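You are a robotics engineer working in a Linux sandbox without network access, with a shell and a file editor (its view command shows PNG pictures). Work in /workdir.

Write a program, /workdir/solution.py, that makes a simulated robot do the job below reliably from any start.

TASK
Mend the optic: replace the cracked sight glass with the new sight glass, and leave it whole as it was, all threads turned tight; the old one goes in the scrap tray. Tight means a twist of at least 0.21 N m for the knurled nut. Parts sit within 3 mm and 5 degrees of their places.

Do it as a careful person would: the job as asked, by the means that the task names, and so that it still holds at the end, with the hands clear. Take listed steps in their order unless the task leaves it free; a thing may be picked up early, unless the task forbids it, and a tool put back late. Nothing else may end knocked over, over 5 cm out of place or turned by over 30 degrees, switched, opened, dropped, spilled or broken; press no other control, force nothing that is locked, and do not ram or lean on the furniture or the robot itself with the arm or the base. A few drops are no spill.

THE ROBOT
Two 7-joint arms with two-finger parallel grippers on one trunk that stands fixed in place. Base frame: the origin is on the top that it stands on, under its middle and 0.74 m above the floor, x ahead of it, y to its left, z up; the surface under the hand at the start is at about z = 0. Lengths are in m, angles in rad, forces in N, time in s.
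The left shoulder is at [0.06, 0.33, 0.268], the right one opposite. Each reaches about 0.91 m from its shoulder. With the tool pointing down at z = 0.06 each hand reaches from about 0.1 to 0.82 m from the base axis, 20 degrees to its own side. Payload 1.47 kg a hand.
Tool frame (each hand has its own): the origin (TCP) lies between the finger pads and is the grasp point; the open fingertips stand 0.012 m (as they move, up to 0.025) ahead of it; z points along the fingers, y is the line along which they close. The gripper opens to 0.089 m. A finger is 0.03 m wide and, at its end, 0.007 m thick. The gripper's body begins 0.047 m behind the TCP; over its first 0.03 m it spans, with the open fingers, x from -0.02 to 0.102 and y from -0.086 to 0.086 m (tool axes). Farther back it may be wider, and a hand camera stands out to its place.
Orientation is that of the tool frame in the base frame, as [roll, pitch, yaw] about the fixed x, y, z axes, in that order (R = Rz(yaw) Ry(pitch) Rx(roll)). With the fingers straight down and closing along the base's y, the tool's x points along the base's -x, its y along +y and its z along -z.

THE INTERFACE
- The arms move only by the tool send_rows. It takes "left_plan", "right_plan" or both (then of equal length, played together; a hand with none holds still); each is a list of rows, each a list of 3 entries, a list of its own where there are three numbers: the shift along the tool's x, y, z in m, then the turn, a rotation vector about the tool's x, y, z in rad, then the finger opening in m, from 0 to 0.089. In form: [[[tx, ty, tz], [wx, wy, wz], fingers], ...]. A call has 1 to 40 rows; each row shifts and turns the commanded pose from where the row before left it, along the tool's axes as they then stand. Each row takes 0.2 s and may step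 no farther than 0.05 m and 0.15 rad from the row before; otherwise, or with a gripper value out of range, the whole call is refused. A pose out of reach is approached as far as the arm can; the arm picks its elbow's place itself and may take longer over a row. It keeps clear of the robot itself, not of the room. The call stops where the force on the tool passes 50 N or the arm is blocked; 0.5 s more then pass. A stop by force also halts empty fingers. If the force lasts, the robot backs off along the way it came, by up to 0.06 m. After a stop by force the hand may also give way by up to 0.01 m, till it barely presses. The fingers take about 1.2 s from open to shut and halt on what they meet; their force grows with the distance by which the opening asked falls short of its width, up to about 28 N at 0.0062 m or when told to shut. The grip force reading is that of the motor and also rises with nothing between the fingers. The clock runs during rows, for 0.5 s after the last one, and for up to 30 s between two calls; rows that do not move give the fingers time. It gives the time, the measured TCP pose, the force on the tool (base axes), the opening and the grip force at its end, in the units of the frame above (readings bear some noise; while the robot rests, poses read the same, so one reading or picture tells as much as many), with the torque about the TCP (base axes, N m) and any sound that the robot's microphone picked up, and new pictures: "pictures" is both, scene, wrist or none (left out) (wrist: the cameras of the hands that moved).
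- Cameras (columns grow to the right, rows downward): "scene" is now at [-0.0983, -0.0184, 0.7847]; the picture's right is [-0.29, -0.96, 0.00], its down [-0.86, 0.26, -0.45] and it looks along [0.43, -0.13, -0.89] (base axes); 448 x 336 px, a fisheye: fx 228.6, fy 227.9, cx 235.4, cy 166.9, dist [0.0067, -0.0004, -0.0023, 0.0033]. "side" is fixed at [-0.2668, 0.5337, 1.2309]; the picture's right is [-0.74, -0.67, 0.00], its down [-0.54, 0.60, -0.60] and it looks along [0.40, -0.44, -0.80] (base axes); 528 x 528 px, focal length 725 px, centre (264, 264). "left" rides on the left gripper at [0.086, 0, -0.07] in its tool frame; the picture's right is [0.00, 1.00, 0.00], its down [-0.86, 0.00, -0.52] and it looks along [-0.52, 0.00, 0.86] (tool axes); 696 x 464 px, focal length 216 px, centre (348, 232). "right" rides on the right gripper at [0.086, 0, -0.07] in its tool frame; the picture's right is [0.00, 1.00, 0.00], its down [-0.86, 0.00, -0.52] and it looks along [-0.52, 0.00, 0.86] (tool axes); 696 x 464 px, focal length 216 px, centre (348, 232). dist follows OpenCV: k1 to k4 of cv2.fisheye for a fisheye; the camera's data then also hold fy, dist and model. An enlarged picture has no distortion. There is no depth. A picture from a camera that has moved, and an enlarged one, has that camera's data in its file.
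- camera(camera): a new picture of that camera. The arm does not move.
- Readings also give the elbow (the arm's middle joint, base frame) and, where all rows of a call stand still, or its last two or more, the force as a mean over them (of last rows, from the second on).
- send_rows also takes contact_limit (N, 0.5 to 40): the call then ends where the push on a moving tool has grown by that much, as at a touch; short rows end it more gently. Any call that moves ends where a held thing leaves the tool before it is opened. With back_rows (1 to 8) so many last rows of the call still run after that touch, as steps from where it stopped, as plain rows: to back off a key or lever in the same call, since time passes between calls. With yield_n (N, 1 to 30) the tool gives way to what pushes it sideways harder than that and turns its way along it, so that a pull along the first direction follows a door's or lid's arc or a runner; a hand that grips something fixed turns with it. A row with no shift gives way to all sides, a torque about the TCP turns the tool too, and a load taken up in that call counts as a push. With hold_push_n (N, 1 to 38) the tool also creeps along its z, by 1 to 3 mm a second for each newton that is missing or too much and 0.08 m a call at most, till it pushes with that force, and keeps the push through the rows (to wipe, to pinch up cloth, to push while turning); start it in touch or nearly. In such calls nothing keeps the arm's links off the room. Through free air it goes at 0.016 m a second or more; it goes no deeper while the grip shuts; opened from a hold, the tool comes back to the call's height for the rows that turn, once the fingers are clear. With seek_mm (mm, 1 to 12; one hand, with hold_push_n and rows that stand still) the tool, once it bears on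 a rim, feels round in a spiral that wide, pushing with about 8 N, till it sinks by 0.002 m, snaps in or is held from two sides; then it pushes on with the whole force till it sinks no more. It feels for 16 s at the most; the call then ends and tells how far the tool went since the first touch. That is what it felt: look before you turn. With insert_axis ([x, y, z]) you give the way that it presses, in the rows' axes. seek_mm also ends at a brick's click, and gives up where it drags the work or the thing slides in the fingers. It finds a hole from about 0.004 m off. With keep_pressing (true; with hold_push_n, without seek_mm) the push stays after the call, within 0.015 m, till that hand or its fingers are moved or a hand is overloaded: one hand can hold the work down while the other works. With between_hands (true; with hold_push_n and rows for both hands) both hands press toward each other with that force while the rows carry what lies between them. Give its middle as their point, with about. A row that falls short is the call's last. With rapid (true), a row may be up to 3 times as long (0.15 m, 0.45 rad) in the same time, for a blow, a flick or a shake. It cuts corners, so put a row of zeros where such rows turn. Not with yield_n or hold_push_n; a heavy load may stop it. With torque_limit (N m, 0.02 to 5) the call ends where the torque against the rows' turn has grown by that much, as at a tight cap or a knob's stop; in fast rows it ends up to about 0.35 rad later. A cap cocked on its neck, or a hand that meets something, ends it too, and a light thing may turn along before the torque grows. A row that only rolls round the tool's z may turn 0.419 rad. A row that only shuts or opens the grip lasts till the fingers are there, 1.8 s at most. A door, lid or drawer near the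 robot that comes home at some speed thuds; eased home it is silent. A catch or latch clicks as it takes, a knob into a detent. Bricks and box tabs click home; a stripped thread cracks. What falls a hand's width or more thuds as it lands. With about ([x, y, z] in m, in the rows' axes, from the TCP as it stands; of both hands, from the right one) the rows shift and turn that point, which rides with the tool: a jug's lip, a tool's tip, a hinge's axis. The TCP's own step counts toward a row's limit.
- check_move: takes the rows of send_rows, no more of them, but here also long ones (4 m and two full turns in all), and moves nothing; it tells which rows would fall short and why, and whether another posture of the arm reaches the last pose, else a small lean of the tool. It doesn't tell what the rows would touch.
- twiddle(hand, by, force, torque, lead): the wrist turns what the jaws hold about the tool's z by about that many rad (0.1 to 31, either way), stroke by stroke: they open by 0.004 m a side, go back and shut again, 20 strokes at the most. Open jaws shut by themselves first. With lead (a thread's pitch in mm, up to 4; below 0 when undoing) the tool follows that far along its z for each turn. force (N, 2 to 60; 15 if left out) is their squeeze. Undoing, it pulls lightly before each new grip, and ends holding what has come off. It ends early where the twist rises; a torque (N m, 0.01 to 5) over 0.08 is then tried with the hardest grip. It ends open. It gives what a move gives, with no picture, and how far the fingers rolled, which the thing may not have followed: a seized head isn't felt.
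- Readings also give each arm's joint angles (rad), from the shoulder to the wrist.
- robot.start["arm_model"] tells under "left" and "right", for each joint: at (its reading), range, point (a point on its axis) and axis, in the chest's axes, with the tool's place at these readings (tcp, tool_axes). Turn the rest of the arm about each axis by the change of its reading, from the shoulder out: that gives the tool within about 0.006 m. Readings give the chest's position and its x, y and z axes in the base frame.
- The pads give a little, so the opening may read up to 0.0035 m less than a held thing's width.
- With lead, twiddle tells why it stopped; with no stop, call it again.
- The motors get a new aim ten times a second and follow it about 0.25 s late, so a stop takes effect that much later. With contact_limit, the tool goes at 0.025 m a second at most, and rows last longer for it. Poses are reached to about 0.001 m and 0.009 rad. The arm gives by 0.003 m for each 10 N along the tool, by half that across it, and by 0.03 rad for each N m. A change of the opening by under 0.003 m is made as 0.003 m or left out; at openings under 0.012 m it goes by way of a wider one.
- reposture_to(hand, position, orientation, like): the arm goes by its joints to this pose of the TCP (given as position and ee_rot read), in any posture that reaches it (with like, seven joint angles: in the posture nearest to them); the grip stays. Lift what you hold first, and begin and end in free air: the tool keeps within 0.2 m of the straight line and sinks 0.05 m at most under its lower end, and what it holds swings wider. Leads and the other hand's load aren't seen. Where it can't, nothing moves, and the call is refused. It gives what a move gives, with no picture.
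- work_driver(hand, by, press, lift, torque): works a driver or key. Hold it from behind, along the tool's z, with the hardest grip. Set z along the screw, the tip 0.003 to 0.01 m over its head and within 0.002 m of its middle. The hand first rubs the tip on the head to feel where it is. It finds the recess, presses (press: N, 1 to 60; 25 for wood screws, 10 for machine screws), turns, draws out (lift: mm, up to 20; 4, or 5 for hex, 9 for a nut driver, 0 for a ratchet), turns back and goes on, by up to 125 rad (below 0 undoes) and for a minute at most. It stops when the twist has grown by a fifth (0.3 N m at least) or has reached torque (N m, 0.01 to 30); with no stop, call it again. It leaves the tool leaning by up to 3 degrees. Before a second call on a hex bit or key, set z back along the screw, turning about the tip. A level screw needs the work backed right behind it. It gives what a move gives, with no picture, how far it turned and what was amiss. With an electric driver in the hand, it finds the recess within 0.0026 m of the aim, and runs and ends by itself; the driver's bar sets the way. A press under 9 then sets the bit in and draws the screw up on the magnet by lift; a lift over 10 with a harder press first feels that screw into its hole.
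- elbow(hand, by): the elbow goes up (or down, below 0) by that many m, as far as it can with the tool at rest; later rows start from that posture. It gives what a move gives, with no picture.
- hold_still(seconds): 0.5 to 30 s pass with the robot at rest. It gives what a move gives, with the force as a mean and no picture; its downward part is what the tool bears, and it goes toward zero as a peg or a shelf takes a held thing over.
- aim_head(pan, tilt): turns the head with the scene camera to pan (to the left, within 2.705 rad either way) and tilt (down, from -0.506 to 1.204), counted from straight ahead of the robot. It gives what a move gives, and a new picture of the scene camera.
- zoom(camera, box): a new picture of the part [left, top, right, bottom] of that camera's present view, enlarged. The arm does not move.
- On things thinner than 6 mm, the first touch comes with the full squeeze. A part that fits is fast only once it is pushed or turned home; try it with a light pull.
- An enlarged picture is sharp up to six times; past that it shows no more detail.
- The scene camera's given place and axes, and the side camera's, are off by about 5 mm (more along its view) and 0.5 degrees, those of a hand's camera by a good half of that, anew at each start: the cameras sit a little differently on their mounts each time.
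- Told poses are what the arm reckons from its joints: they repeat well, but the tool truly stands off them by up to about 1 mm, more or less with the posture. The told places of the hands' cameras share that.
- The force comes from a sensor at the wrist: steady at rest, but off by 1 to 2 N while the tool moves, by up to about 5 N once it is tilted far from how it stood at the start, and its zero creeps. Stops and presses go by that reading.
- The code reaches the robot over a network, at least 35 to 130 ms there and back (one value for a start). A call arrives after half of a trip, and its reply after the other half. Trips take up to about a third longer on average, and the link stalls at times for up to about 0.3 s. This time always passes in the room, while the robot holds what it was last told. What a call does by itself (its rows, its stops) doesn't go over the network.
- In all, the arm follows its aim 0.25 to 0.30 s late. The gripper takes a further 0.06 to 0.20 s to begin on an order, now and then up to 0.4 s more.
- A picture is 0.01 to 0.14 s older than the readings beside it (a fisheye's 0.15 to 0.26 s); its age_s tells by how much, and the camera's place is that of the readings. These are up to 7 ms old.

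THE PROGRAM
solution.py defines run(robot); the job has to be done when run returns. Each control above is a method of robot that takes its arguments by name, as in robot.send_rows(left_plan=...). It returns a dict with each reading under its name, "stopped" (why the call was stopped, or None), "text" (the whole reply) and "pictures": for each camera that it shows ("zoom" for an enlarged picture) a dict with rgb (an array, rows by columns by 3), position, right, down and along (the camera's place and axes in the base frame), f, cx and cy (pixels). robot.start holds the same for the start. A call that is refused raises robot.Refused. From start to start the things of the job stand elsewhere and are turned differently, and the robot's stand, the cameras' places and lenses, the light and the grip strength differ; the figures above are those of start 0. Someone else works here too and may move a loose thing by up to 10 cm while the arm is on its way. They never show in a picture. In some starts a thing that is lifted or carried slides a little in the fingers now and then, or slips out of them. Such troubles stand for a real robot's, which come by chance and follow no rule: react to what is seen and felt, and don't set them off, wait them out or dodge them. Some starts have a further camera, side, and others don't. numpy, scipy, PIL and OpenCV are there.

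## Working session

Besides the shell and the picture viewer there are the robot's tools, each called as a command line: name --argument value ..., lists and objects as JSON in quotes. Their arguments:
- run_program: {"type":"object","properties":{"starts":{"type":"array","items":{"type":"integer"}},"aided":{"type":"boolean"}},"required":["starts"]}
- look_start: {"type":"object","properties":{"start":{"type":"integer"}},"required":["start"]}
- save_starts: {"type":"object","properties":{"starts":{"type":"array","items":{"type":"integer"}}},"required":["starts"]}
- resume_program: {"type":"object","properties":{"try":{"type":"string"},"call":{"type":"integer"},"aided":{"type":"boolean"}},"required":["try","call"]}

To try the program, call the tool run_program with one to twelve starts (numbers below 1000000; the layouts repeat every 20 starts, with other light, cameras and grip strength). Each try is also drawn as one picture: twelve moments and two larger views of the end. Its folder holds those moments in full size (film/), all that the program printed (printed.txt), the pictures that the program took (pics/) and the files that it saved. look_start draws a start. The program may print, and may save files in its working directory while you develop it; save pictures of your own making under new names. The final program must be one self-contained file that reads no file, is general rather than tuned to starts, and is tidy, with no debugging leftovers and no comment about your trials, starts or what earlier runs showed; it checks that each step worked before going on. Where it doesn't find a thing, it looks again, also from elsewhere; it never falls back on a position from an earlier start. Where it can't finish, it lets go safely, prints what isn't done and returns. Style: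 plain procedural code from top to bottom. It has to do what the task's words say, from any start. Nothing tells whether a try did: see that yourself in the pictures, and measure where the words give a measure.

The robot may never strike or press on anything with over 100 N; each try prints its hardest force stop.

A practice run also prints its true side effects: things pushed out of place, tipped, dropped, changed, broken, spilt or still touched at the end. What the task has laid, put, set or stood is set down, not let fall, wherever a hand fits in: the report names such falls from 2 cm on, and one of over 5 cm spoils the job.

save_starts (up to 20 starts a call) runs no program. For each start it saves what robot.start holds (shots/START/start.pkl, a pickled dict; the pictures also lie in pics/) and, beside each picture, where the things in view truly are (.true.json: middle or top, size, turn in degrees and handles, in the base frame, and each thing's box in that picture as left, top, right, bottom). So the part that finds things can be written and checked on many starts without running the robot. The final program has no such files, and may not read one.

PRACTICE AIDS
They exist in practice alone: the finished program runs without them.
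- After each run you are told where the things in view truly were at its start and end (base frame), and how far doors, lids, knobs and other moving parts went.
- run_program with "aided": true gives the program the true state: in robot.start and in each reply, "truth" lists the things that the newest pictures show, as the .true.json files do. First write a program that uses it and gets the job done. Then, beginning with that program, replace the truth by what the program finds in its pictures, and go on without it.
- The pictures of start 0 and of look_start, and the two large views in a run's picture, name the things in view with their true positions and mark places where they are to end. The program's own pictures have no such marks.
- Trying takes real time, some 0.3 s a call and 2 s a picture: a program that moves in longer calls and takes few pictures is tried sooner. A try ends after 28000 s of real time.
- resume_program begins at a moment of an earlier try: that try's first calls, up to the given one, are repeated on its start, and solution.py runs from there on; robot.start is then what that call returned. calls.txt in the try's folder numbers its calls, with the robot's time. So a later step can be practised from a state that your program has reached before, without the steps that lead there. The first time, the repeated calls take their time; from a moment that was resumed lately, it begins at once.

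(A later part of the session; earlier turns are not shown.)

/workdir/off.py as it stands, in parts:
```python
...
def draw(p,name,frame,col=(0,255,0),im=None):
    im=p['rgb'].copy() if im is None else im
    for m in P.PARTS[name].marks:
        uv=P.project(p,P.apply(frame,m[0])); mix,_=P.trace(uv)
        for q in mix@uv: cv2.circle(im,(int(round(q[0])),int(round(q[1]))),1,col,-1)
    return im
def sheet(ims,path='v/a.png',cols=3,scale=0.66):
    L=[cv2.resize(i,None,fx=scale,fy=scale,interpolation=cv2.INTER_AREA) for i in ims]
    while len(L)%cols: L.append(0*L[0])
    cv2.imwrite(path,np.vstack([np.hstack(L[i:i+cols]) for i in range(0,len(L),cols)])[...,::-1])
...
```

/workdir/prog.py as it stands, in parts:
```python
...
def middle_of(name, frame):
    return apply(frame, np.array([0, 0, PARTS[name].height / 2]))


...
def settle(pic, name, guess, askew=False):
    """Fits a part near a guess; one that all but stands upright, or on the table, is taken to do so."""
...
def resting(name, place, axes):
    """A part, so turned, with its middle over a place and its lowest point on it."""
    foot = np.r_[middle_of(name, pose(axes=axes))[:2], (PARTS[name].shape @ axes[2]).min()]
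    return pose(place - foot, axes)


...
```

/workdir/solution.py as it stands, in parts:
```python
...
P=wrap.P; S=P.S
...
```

```bash
cd /workdir && cat wrap.py sol_dev.py t_id.py lg.sh
```

```text
# dev wrapper: logs every call, compares with truth when aided, saves fits
import sys,os,time,pickle,traceback,json
sys.path.insert(0,'/workdir')
import importlib, numpy as np, cv2
import prog as P
importlib.reload(P)
np.set_printoptions(precision=1,suppress=True,linewidth=250,sign=' ')
NAMES={'nut':'knurled nut','head':'optic head','seal':'top seal','old glass':'cracked sight glass','new glass':'new sight glass','tray':'scrap tray','leaflet':'leaflet'}
class W: pass
w=W(); w.n=0; w.truth={}; w.fits=[]; w.t=0; w.depth=0; w.log=None; w.tn={}
def log(*a):
    print(*a,file=w.log); w.log.flush()
def upd(r):
    t=r.get('truth')
    if isinstance(t,dict): t=t.get('things',t)
    for x in t or []:
        o=w.truth.get(x['name'])
        if o and 'centre' in x and x['name']!='cork' and NAMES.get(getattr(P.S,'held',None))!=x['name'] and np.linalg.norm(np.subtract(x['centre'],o['centre']))>0.004 :
            log('      TRUTH moved',x['name'],o['centre'],'->',x['centre'],'yaw',o['yaw'],x['yaw'],'tilt',x['tilt'])
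        w.truth[x['name']]=x; w.tn[x['name']]=w.n
def swivel(r):
    d=np.subtract(r['left_position'][:2],(0.06,0.33)); e=np.subtract(r['left_elbow'][:2],(0.06,0.33))
    return 1000*(d[0]*e[1]-d[1]*e[0])/np.linalg.norm(d)
class R:
    def __init__(s,robot):
        s.robot=robot; s.start=robot.start; s.Refused=robot.Refused; upd(robot.start)
    def __getattr__(s,k):
        f=getattr(s.robot,k)
        def g(**kw):
            w.n+=1
            try: r=f(**kw)
            except s.Refused as e:
                log(f'  #{w.n} {k} REFUSED',e); raise
            w.t=r.get('time_s',w.t)
            if k in('send_rows','reposture_to','hold_still','elbow','twiddle'):
                R_=P.Rotation.from_euler('xyz',r['left_ee_rot']).as_matrix()
                yaw=P.heading(R_@P.FLIP)
                extra=[l[:230] for l in r['text'].split('\n') if not l.startswith(('left_','right_','chest','head pan','time_s','stopped in')) and 'joints allow' not in l and l.strip()]
                o={a:b for a,b in kw.items() if 'plan' not in a and k in('send_rows','twiddle')}
                log(f"  #{w.n} t={w.t:.0f} {k[:4]}{len(kw.get('left_plan',[]))} {o or ''} p={np.array(r['left_position'])*1000} yaw={yaw:.2f} lean={np.degrees(R_[:2,2])} F={r['left_contact_force']} Tz={r['left_ft_torque'][2]} w={r['left_gripper_width']*1000:.1f} g={r['left_finger_force']} e={swivel(r):.0f}",('STOP '+r['stopped'][:200]) if r['stopped'] else '',extra or '')
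                if k in('reposture_to',): log('     joints',r['left_joint angles'],r['right_joint angles'])
            elif k=='check_move':
                if 'every row is in reach' not in r['text']: log(f'  #{w.n} check:',r['text'][:160].replace('\n',' '))
            for p in (r.get('pictures') or {}).values(): p['n']=w.n
            upd(r)
            return r
        return g
def err(name,frame):
    x=w.truth.get(NAMES.get(name))
    if not x: return ''
    c=P.middle_of(name,frame) if name in P.PARTS else frame[:3,3]
    if name=='nut': c=P.apply(frame,np.array([0,0,0.019]))
    return f"err={(c-x['centre'])*1000} (tilt {x['tilt']} yaw {x['yaw']}{'' if w.tn[x['name']]==w.n else ' stale'})"
def desc(frame):
    return f"at={frame[:3,3]*1000} yaw={np.degrees(P.heading(frame[:3,:3])):.1f} lean={np.degrees(frame[:2,2])}"
def slim(p): return {k:(cv2.imencode('.png',v)[1] if k=='rgb' else v) for k,v in p.items() if k in('rgb','position','right','down','along','f','cx','cy','n')}
def hook():
    fit=P.fit
    def fit2(pics,name,start,spread,*a,**k):
        out=fit(pics,name,start,spread,*a,**k)
        log(f"    fit#{pics[-1].get('n')} {name} {desc(out[0])} d={(out[0][:3,3]-start[:3,3])*1000} sup={np.round(out[1]*100).astype(int)} {err(name,out[0])}",('lens',out[2]*1000) if len(pics)>1 else '')
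        w.fits.append(dict(n=[p.get('n') for p in pics],cams=[{k:v for k,v in p.items() if k in('position','right','down','along','f','cx','cy','n')} for p in pics],name=name,start=start,spread=spread,a=a,k=k,out=out,lens=P.S.lens.copy(),white=P.S.white,truth=w.truth.get(NAMES[name]),held=P.S.held,tool=P.S.tool.copy(),where=dict(P.S.where)))
        return out
    P.fit=fit2
    skip=set('rot rotvec pose upright hand_down at_height raised apply heading between ring drum box block glass hand_points solids clearances camera_of project channel zoom overview close_up tiles on_plane open_view averaged patches circles likeness trace find_edges fit take_reading rows_along play still set_fingers move feel route travel reachable middle_of convincing sight wide_open on_optic centred_on tool_for roll roll_room twist run stack_at look_again hold look_in_hand look_at_nut strength best_shift nearest_edges camera_of note_camera tool_of cross lean_of angle_between levelled seat_of grasp righting_lean finger_reach mark raise_elbow turn_nut'.split())
    for k,f in list(vars(P).items()):
        if type(f).__name__=='function' and f.__module__=='prog' and k not in skip:
            def mk(k,f):
                def g(*a,**kw):
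                    args=[x if isinstance(x,(str,int,float)) else getattr(x,'__name__','') for x in a]
                    if k!='peaks': log('>'*(w.depth+1),k,*args)
                    w.depth+=1
                    try: out=f(*a,**kw)
                    except P.Mishap as e:
                        if not getattr(e,'seen',0): log('!!! MISHAP in',k,e); e.seen=1
                        raise
                    finally: w.depth-=1
                    if k=='peaks':
                        if len(a)<3: log('    peaks',[(tuple(np.round(p,3).tolist()),round(float(a[0][np.unravel_index(np.linalg.norm(P.TABLE-p,axis=2).argmin(),a[0].shape)]),2)) for p in out],'max',a[0].max())
                    elif isinstance(out,np.ndarray): log('    =',k,desc(out) if out.shape==(4,4) else out*1000)
                    if k.startswith('spot_'):
                        x=w.truth.get(NAMES.get(k[5:])); log('    truth',x and (x['centre'],x['yaw']))
                    return out
                g.__name__=k
                return g
            setattr(P,k,mk(k,f))
def start(robot,body=None):
    w.log=open('log.txt','w'); hook(); t0=time.process_time()
    r=R(robot)
    try:
        (body or P.run)(r)
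        if not body and os.path.exists('/workdir/UNDO'): undo_test()
    except Exception as e:
        log(traceback.format_exc()); print('EXC',repr(e)[:200])
    log('END',w.n,w.t,'cpu',time.process_time()-t0)
    pickle.dump(w.fits,open('fits.pkl','wb'))
    pickle.dump({k:v for k,v in vars(P.S).items() if k not in('robot','reading','idle')},open('state.pkl','wb'))
    print('calls',w.n,'t',w.t)
def restore(robot,run):
    S=P.S
    vars(S).update(pickle.load(open(f'/workdir/runs/{run}/state.pkl','rb')))
    S.robot=robot; P.take_reading(robot.start)
    d=pickle.load(open('/workdir/shots/0/start.pkl','rb'))
    robot.start=dict(robot.start,arm_model=d['arm_model'],pictures=robot.camera(camera='left')['pictures'])
    return S

def undo_test():
    S=P.S; log('UNDO TEST'); P.raise_elbow()
    P.move(P.at_height(P.hand_down(S.where['nut'][:3,3],0.3),0.22)); P.look_again('nut'); P.move(P.centred_on('nut')); P.look_again('nut'); P.move(P.centred_on('nut'))
    z=S.reading['left_ft_torque'][2]; P.close_on('nut'); out=[]
    for i in range(10):
        P.play([[[0,0,0],[0,0,-0.025],S.opening]]); out.append(round(z-S.reading['left_ft_torque'][2],2))
    P.set_fingers(0.06); P.move(P.raised(S.tool,0.1)); log('UNDO',out); print('undo max',max(out))
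import sys; sys.path.insert(0,'/workdir')
import wrap
def run(robot): wrap.start(robot)
import off,pickle,cv2,time,numpy as np,prog as P
S=P.S
def draw(p,name,frame):
    im=p['rgb'].copy()
    for m in P.PARTS[name].marks:
        if P.shows(p,m,frame):
            uv=P.project(p,P.apply(frame,m.points)); mix,_=P.trace(uv)
            for q in mix@uv: cv2.circle(im,(int(round(q[0])),int(round(q[1]))),1,(0,255,0),-1)
    return im
off.draw=lambda p,name,frame,**k: draw(p,name,frame)
def ident(p,name,place,truth,tag='',tilts=None):
    t=time.process_time(); res=[]
    for tilt in tilts or P.PARTS[name].tilts:
        R=[P.settle(p,name,P.resting(name,place,P.rot([0,0,y])@P.rot([0,tilt,0])),True) for y in np.arange(12 if name=='head' or 1<abs(tilt)<2 else 1)*np.pi/6]
        res.append(max(R,key=lambda r:sum(r[1]-0.4)))
    f,s=max(res,key=lambda r:sum(r[1]-0.4))
    c=P.middle_of(name,f)
    print(tag,name,f"tilt {np.degrees(np.arccos(f[2,2].clip(-1,1))):.0f}/{truth and truth['tilt']} az {np.degrees(np.arctan2(f[1,2],f[0,2])):.0f} err",(c-truth['centre'])*1000 if truth else '',np.round(s*100).astype(int),'scores',[round(sum(r[1]-0.4),2) for r in res],'OK' if s.mean()>P.PARTS[name].proof else 'rej',f'{time.process_time()-t:.1f}s')
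    return draw(p,name,f)
if __name__=='__main__':
    rng=np.random.default_rng(0); ims=[]
    d,S.lens,S.white=pickle.load(open('runs/023_start80/data.pkl','rb'))
    for name,tag,p,fr,tr in d:
        p=dict(p,rgb=cv2.imdecode(p['rgb'],1))
        ims.append(ident(p,name,np.r_[np.array(tr['centre'][:2])+rng.normal(0,0.004,2),0],tr,tag))
    for run,ns in(('runs/021_start89',(348,356,365,372)),('runs/021_start93',(165,171,178,185))):
        for F in off.fits(run):
            if F['n'][-1] in ns:
                off.setup(F); ims.append(ident(off.pic(run,F['cams'][0]),'nut',F['start'][:3,3],F['truth']))
    off.sheet(ims,'v/a.png',5,0.4)
#!/bin/bash
# lg.sh run from to : compact log between call numbers
awk -v a=$2 -v b=$3 '{ if (match($0,/#[0-9]+/)) n=substr($0,RSTART+1,RLENGTH-1)+0; if (n>=a && n<=b) print }' runs/$1/log.txt | sed -E 's/ +/ /g; s/\[ /[/g; s/ \]/]/g; s/contact_limit/cl/; s/torque_limit/tl/; s/\(tilt 0 yaw [-0-9.]+\)//; s/lean=\[-?0\.[0-9]? -?0\.[0-9]?\] //; s/ g=0\.[0-9]//' | cut -c1-${4:-190}
```

```bash
cd /workdir && cat off.py && python3 t_id.py 2>&1 | cut -c1-200
```

```text
# offline helpers
import json,glob,pickle,cv2,numpy as np,prog as P
np.set_printoptions(precision=1,suppress=True,linewidth=250,sign=' ')
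S=P.S
def fits(run): return pickle.load(open(f'{run}/fits.pkl','rb'))
_idx={}
def pic(run,cam):
    if run not in _idx: _idx[run]=[(f,json.load(open(f))) for f in sorted(glob.glob(f"{run}/pics/*.json")) if 'true' not in f and ('zoom' in f or 'left' in f)]
    f=min(_idx[run],key=lambda e:abs(e[1]['cx']-cam['cx'])+abs(e[1]['cy']-cam['cy'])+abs(e[1]['f']-cam['f'])+1000*np.abs(np.subtract(e[1]['position'],cam['position'])).sum()+1e-3*abs(int(e[0].split('/')[-1][:3])-cam['n']))[0]
    return dict(cam,rgb=cv2.imread(f[:-4]+'png')[...,::-1].copy())
def setup(F):
    S.white=F['white']; S.lens=F['lens']; S.where=dict(F['where']); S.held=F['held']; S.tool=F['tool']
def draw(p,name,frame,col=(0,255,0),im=None):
    im=p['rgb'].copy() if im is None else im
    for m in P.PARTS[name].marks:
        uv=P.project(p,P.apply(frame,m[0])); mix,_=P.trace(uv)
        for q in mix@uv: cv2.circle(im,(int(round(q[0])),int(round(q[1]))),1,col,-1)
    return im
def sheet(ims,path='v/a.png',cols=3,scale=0.66):
    L=[cv2.resize(i,None,fx=scale,fy=scale,interpolation=cv2.INTER_AREA) for i in ims]
    while len(L)%cols: L.append(0*L[0])
    cv2.imwrite(path,np.vstack([np.hstack(L[i:i+cols]) for i in range(0,len(L),cols)])[...,::-1])
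def show(run,ns,path='v/a.png',cols=3,scale=0.66):
    ims=[]
    for F in fits(run):
        if F['n'][-1] in ns and len(F['n'])==1:
            setup(F); im=draw(pic(run,F['cams'][0]),F['name'],F['out'][0]); cv2.putText(im,str(F['n'][0]),(5,25),0,0.9,(255,255,0),2); ims.append(im)
    sheet(ims,path,cols,scale)
if __name__=='__main__':
    import sys
    show(sys.argv[1],[int(a) for a in sys.argv[2:]])
lying head tilt 92/90 az -39 err [ 9.8  2.1  5.5] [ 19  76] scores [np.float64(0.13), np.float64(0.16)] OK 1.3s
lying head tilt 0/90 az 0 err [ 5.8 10.4 -7.5] [ 17  68] scores [np.float64(0.05), np.float64(-0.04)] rej 1.6s
lying head tilt 9/90 az 97 err [-11.1  -4.3 -11.1] [ 28  69] scores [np.float64(0.17), np.float64(0.09)] OK 1.4s
lying head tilt 16/90 az 165 err [ -0.2  -3.1 -11.9] [ 10  78] scores [np.float64(0.07), np.float64(-0.16)] rej 1.0s
flipped head tilt 0/180 az 0 err [-0.3  0.3  0. ] [  85  100] scores [np.float64(1.05), np.float64(0.23)] OK 1.5s
flipped head tilt 9/180 az -123 err [ 0.8  0.   2.8] [ 38  90] scores [np.float64(0.48), np.float64(0.27)] OK 1.2s
flipped head tilt 0/180 az 0 err [-0.2  0.6  0. ] [ 90  81] scores [np.float64(0.91), np.float64(0.21)] OK 1.4s
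flipped head tilt 6/180 az 19 err [ 0.1  0.1  4.2] [ 97  78] scores [np.float64(0.95), np.float64(0.07)] OK 1.0s
lying seal tilt 90/90 az 112 err [-1.2  0.2  1.7] [ 100   99] scores [np.float64(-0.87), np.float64(1.19), np.float64(-1.11)] OK 1.0s
lying seal tilt 90/90 az 112 err [ 0.   0.8 -0.8] [ 100  100   89  100] scores [np.float64(-0.45), np.float64(2.29), np.float64(-0.84)] OK 1.0s
lying seal tilt 90/90 az -65 err [ 4.9  2.8 -1.2] [ 38  51] scores [np.float64(-0.7), np.float64(0.09), np.float64(-1.09)] rej 1.0s
lying seal tilt 90/90 az 112 err [ 0.1  0.5 -0.2] [ 100   97  100] scores [np.float64(-0.7), np.float64(1.77), np.float64(-0.95)] OK 0.7s
flipped seal tilt 179/180 az 9 err [ 0.3  0.4 -0.2] [ 100   71   96  100] scores [np.float64(0.58), np.float64(-0.17), np.float64(2.07)] OK 1.1s
flipped seal tilt 179/180 az 75 err [ 0.2  0.7 -0.2] [ 100   50  100  100] scores [np.float64(0.74), np.float64(-0.2), np.float64(1.9)] OK 1.0s
flipped seal tilt 180/180 az -180 err [-0.1  0.7 -0.2] [ 100   68  100  100] scores [np.float64(0.58), np.float64(-0.13), np.float64(2.08)] OK 1.0s
flipped seal tilt 179/180 az 175 err [ 0.2  0.7  0.1] [ 100   62  100  100] scores [np.float64(1.26), np.float64(-0.16), np.float64(2.02)] OK 0.7s
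lying new glass tilt 92/90 az 61 err [ 0.1  1.4 -2.2] [  8   1  61] scores [np.float64(-0.5), np.float64(-0.49)] rej 1.2s
lying new glass tilt 90/90 az -91 err [-1.8  5.2  1.7] [  6   0  56  56] scores [np.float64(-0.78), np.float64(-0.43)] rej 1.2s
lying new glass tilt 89/90 az 65 err [ 1.5 -0.3  1.1] [  8   8  76] scores [np.float64(-0.59), np.float64(-0.27)] rej 1.2s
lying new glass tilt 90/90 az 157 err [-0.6  0.4  0.1] [ 82  85  81] scores [np.float64(-0.43), np.float64(1.27)] OK 0.9s
 nut tilt 94/93 az 121 err [-1.3  1.9  0.2] [ 100   86] scores [np.float64(-0.24), np.float64(1.06), np.float64(-0.15)] OK 0.6s
 nut tilt 91/93 az 122 err [-1.3  2.5 -1.7] [  71   68  100] scores [np.float64(-0.37), np.float64(1.19), np.float64(0.32)] OK 0.8s
 nut tilt 95/93 az 122 err [-1.8  1.8 -0.2] [ 92  61] scores [np.float64(-0.27), np.float64(0.73), np.float64(0.23)] OK 0.7s
 nut tilt 92/93 az 121 err [-1.   1.8  1.7] [  76   67  100] scores [np.float64(-0.45), np.float64(1.23), np.float64(-0.31)] OK 0.7s
 nut tilt 98/98 az 112 err [-2.2  3.   1.6] [ 100   50   92] scores [np.float64(-0.06), np.float64(1.22), np.float64(0.37)] OK 0.7s
 nut tilt 100/98 az 112 err [-1.8  1.6  1.7] [ 100   69] scores [np.float64(-0.12), np.float64(0.89), np.float64(0.17)] OK 0.7s
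 nut tilt 134/98 az 109 err [-3.9  8.8  3.1] [  38  100   89] scores [np.float64(0.08), np.float64(1.06), np.float64(0.38)] OK 0.8s
 nut tilt 98/98 az 112 err [-1.3  1.6 -1.8] [ 100   17   97   58] scores [np.float64(0.04), np.float64(1.12), np.float64(0.2)] OK 0.7s
```

View /workdir/v/a.png

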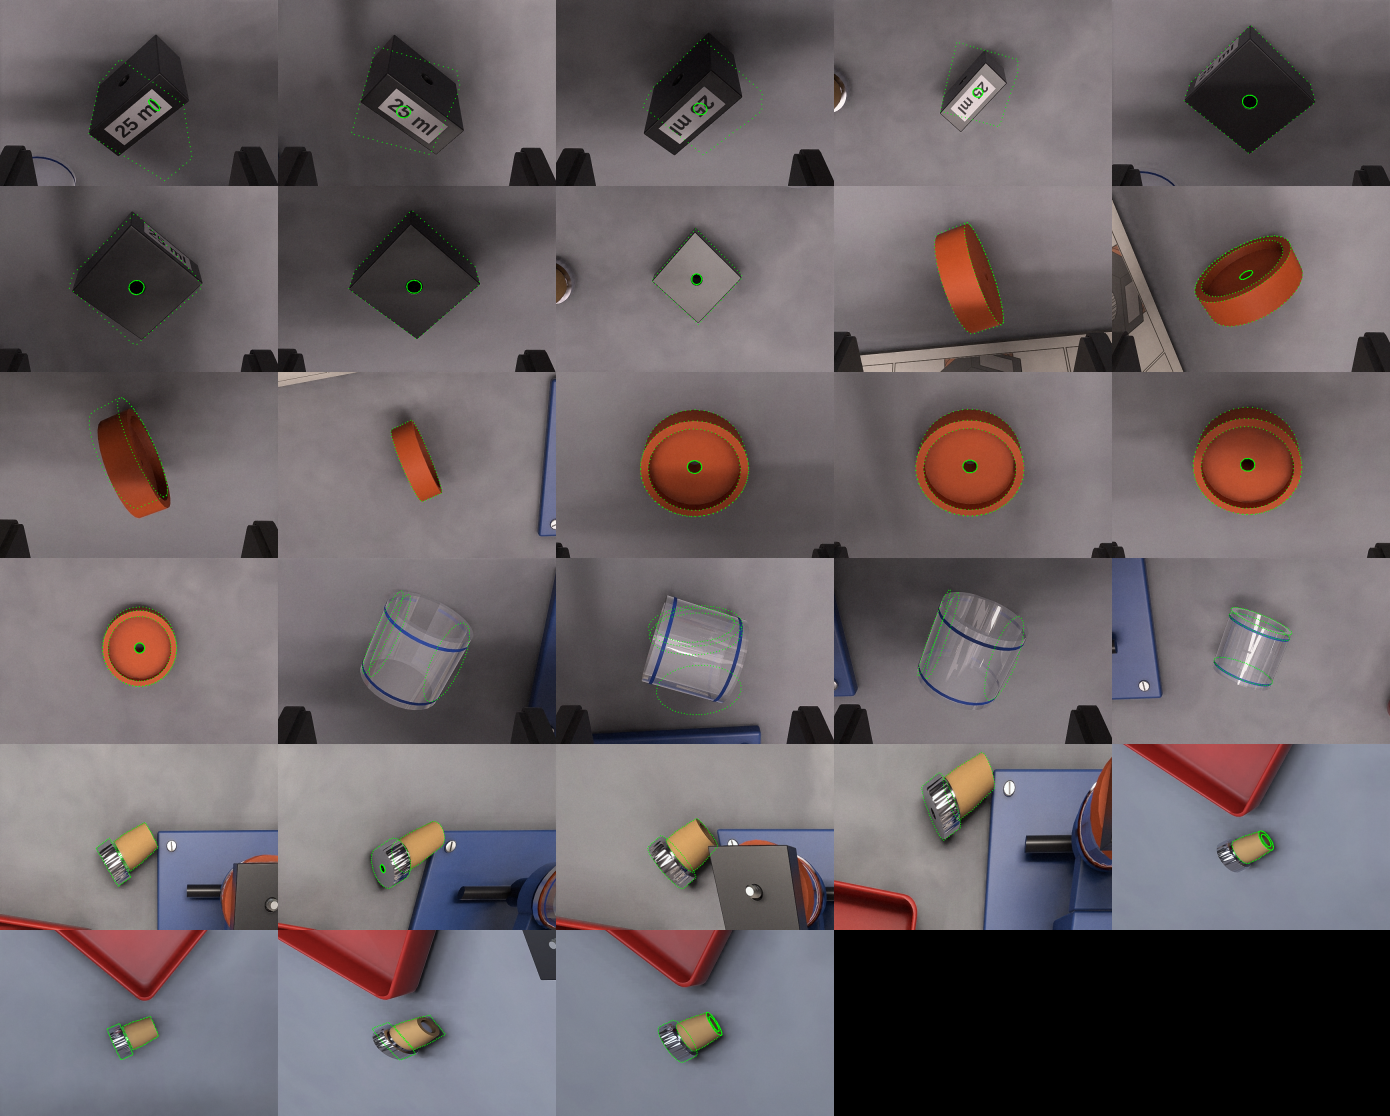

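```bash
cd /workdir && cat > t_id2.py <<'EOF'
import off,pickle,cv2,time,numpy as np,prog as P,t_id
S=P.S
d,S.lens,S.white=pickle.load(open('runs/023_start80/data.pkl','rb'))
ims=[]
for k in (0,3,16,17):
    name,tag,p,fr,tr=d[k]
    p=dict(p,rgb=cv2.imdecode(p['rgb'],1))
    print(name,tag,tr['centre'],tr['yaw'],tr['tilt'],'believed axes',np.round(fr[:3,:3],2).tolist(), 'f',p['f'])
    f,s=P.settle(p,name,fr,True); print(' from believed',np.round(s,2),(P.middle_of(name,f)-tr['centre'])*1000); ims.append(t_id.draw(p,name,f))
    for y in np.arange(12)*np.pi/6:
        g=P.resting(name,np.r_[tr['centre'][:2],0],P.rot([0,0,y])@P.rot([0,P.PARTS[name].tilts[1],0]))
        f,s=P.settle(p,name,g,True); print('   ',round(np.degrees(y)),np.round(s,2),(P.middle_of(name,f)-tr['centre'])*1000,round(np.degrees(np.arctan2(f[1,2],f[0,2]))))
off.sheet(ims,'v/a.png',2,1.0)
EOF
python3 t_id2.py
```

```text
head lying [0.18, -0.03, 0.021] 135.0 90 believed axes [[0.02, -0.7, 0.71], [0.03, 0.71, 0.7], [-1.0, 0.01, 0.04]] f 889.9
 from believed [ 0.8  1. ] [ 0.   0.3 -0.4]
    0 [ 0.1  0.5] [ 9.7  5.7 -0.8] 171
    30 [ 0.1  0.7] [ 5.7  7.4  2.7] -142
    60 [ 1.] [-0.2  0.3 -0.2] -135
    90 [ 0.2] [ 3.4  9.7  0.6] -91
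    120 [ 0.4] [-17.    0.4  -0.6] -45
    150 [ 0.2  0.8] [ 9.9  2.1  5.4] -39
    180 [ 0.1  0.5] [ 9.1  6.4  0.9] -3
    210 [ 0.1  0.7] [ 6.1  7.3  2.2] 37
    240 [ 1.] [-0.3  0.2 -0.2] 45
    270 [ 0.2] [ 2.9  9.4  0.6] 89
    300 [ 0.3] [-16.7  -0.3   0.6] 136
    330 [ 0.2  0.8] [ 9.7  2.1  5.7] 141
head lying [0.18, -0.03, 0.021] 135.0 90 believed axes [[0.02, -0.7, 0.71], [0.03, 0.71, 0.7], [-1.0, 0.01, 0.04]] f 1293.4
 from believed [ 0.5  1. ] [-0.1  0.6 -1.2]
    0 [ 0.1] [10.8 -1.6 -0.3] -177
    30 [ 0.2] [ 5.1  1.9  0.6] -145
    60 [ 0.2] [ 2.4  3.6  0.2] -122
    90 [ 0.2] [-1.7  8.9  0.2] -105
    120 [ 0.1] [-1.3  2.3  0. ] -62
    150 [ 0.1] [-10.3  -1.1   0.5] -28
    180 [ 0.1] [10.8 -1.5 -0.3] 2
    210 [ 0.2] [ 5.9  1.9 -0.3] 26
    240 [ 0.2] [ 2.4  3.6  0.9] 58
    270 [ 0.2] [ 1.   7.6  0.1] 75
    300 [ 0.1] [-2.4  2.6  0.1] 135
    330 [ 0.2] [-9.5 -0.2  0.4] 162
new glass lying [0.3, -0.06, 0.02] 67.0 90 believed axes [[0.25, -0.3, -0.92], [0.66, -0.64, 0.39], [-0.71, -0.71, 0.04]] f 896.5
 from believed [ 0.8  0.7  0.8  0.7] [-0.3  0.2 -0.7]
    0 [ 0.3  0.   0.4  0.5] [ 1.3  1.3 -2.4] -7
    30 [ 0.   0.1  0.3  0.4] [10.8  0.8 -0.1] 29
    60 [ 0.1  0.   0.8] [-2.2  0.7  1.6] 64
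    90 [ 0.   0.   0.4  0.3] [ 7.5  1.4  5.2] 89
    120 [ 0.1  0.2  0.3] [-4.2 -5.9 -1.1] 121
    150 [ 0.   0.   0.4  0.5] [ 0.5 -6.9  1.9] 151
    180 [ 0.   0.3  0.3  0.4] [ 1.3  1.1 -2.6] 173
    210 [ 0.   0.   0.3  0.4] [ 5.5  2.9  0.2] -150
    240 [ 0.   0.1  0.8] [-1.2  0.4  0.2] -116
    270 [ 0.   0.   0.4  0.4] [ 5.   2.7  6. ] -89
    300 [ 0.2  0.   0.2] [-4.8 -6.1  0. ] -58
    330 [ 0.   0.   0.5  0.5] [ 2.1 -7.2 -1.1] -29
new glass lying [0.3, -0.06, 0.02] 67.0 90 believed axes [[0.25, -0.3, -0.92], [0.66, -0.64, 0.39], [-0.71, -0.71, 0.04]] f 895.5
 from believed [ 0.7  0.6  1. ] [-0.3  0.6 -0.3]
    0 [ 0.1  0.1  0.4  0.4] [-0.8 -5.8 -0.3] -3
    30 [ 0.1  0.   0.3] [ 4.7 -2.   0.9] 31
    60 [ 0.   0.1  0.5  0.5] [ 1.   2.7  1.9] 64
    90 [ 0.   0.   0.5  0.5] [-5.8  7.9  2.3] 91
    120 [ 0.   0.1  0.3  0.3] [-10.9   3.5  -0.6] 120
    150 [ 0.   0.1  0.6] [-1.8  4.4  1.7] 152
    180 [ 0.   0.1  0.4  0.3] [-1.8 -7.1 -3.7] 178
    210 [ 0.   0.   0.3] [ 7.2 -2.9 -2.9] -151
    240 [ 0.   0.   0.5  0.5] [ 0.7  2.8  2. ] -115
    270 [ 0.1  0.   0.5  0.5] [-1.5  5.   1.5] -92
    300 [ 0.   0.   0.3  0.3] [-4.   5.8  0.7] -59
    330 [ 0.1  0.   0.6] [-2.1  3.4  3.2] -28
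```

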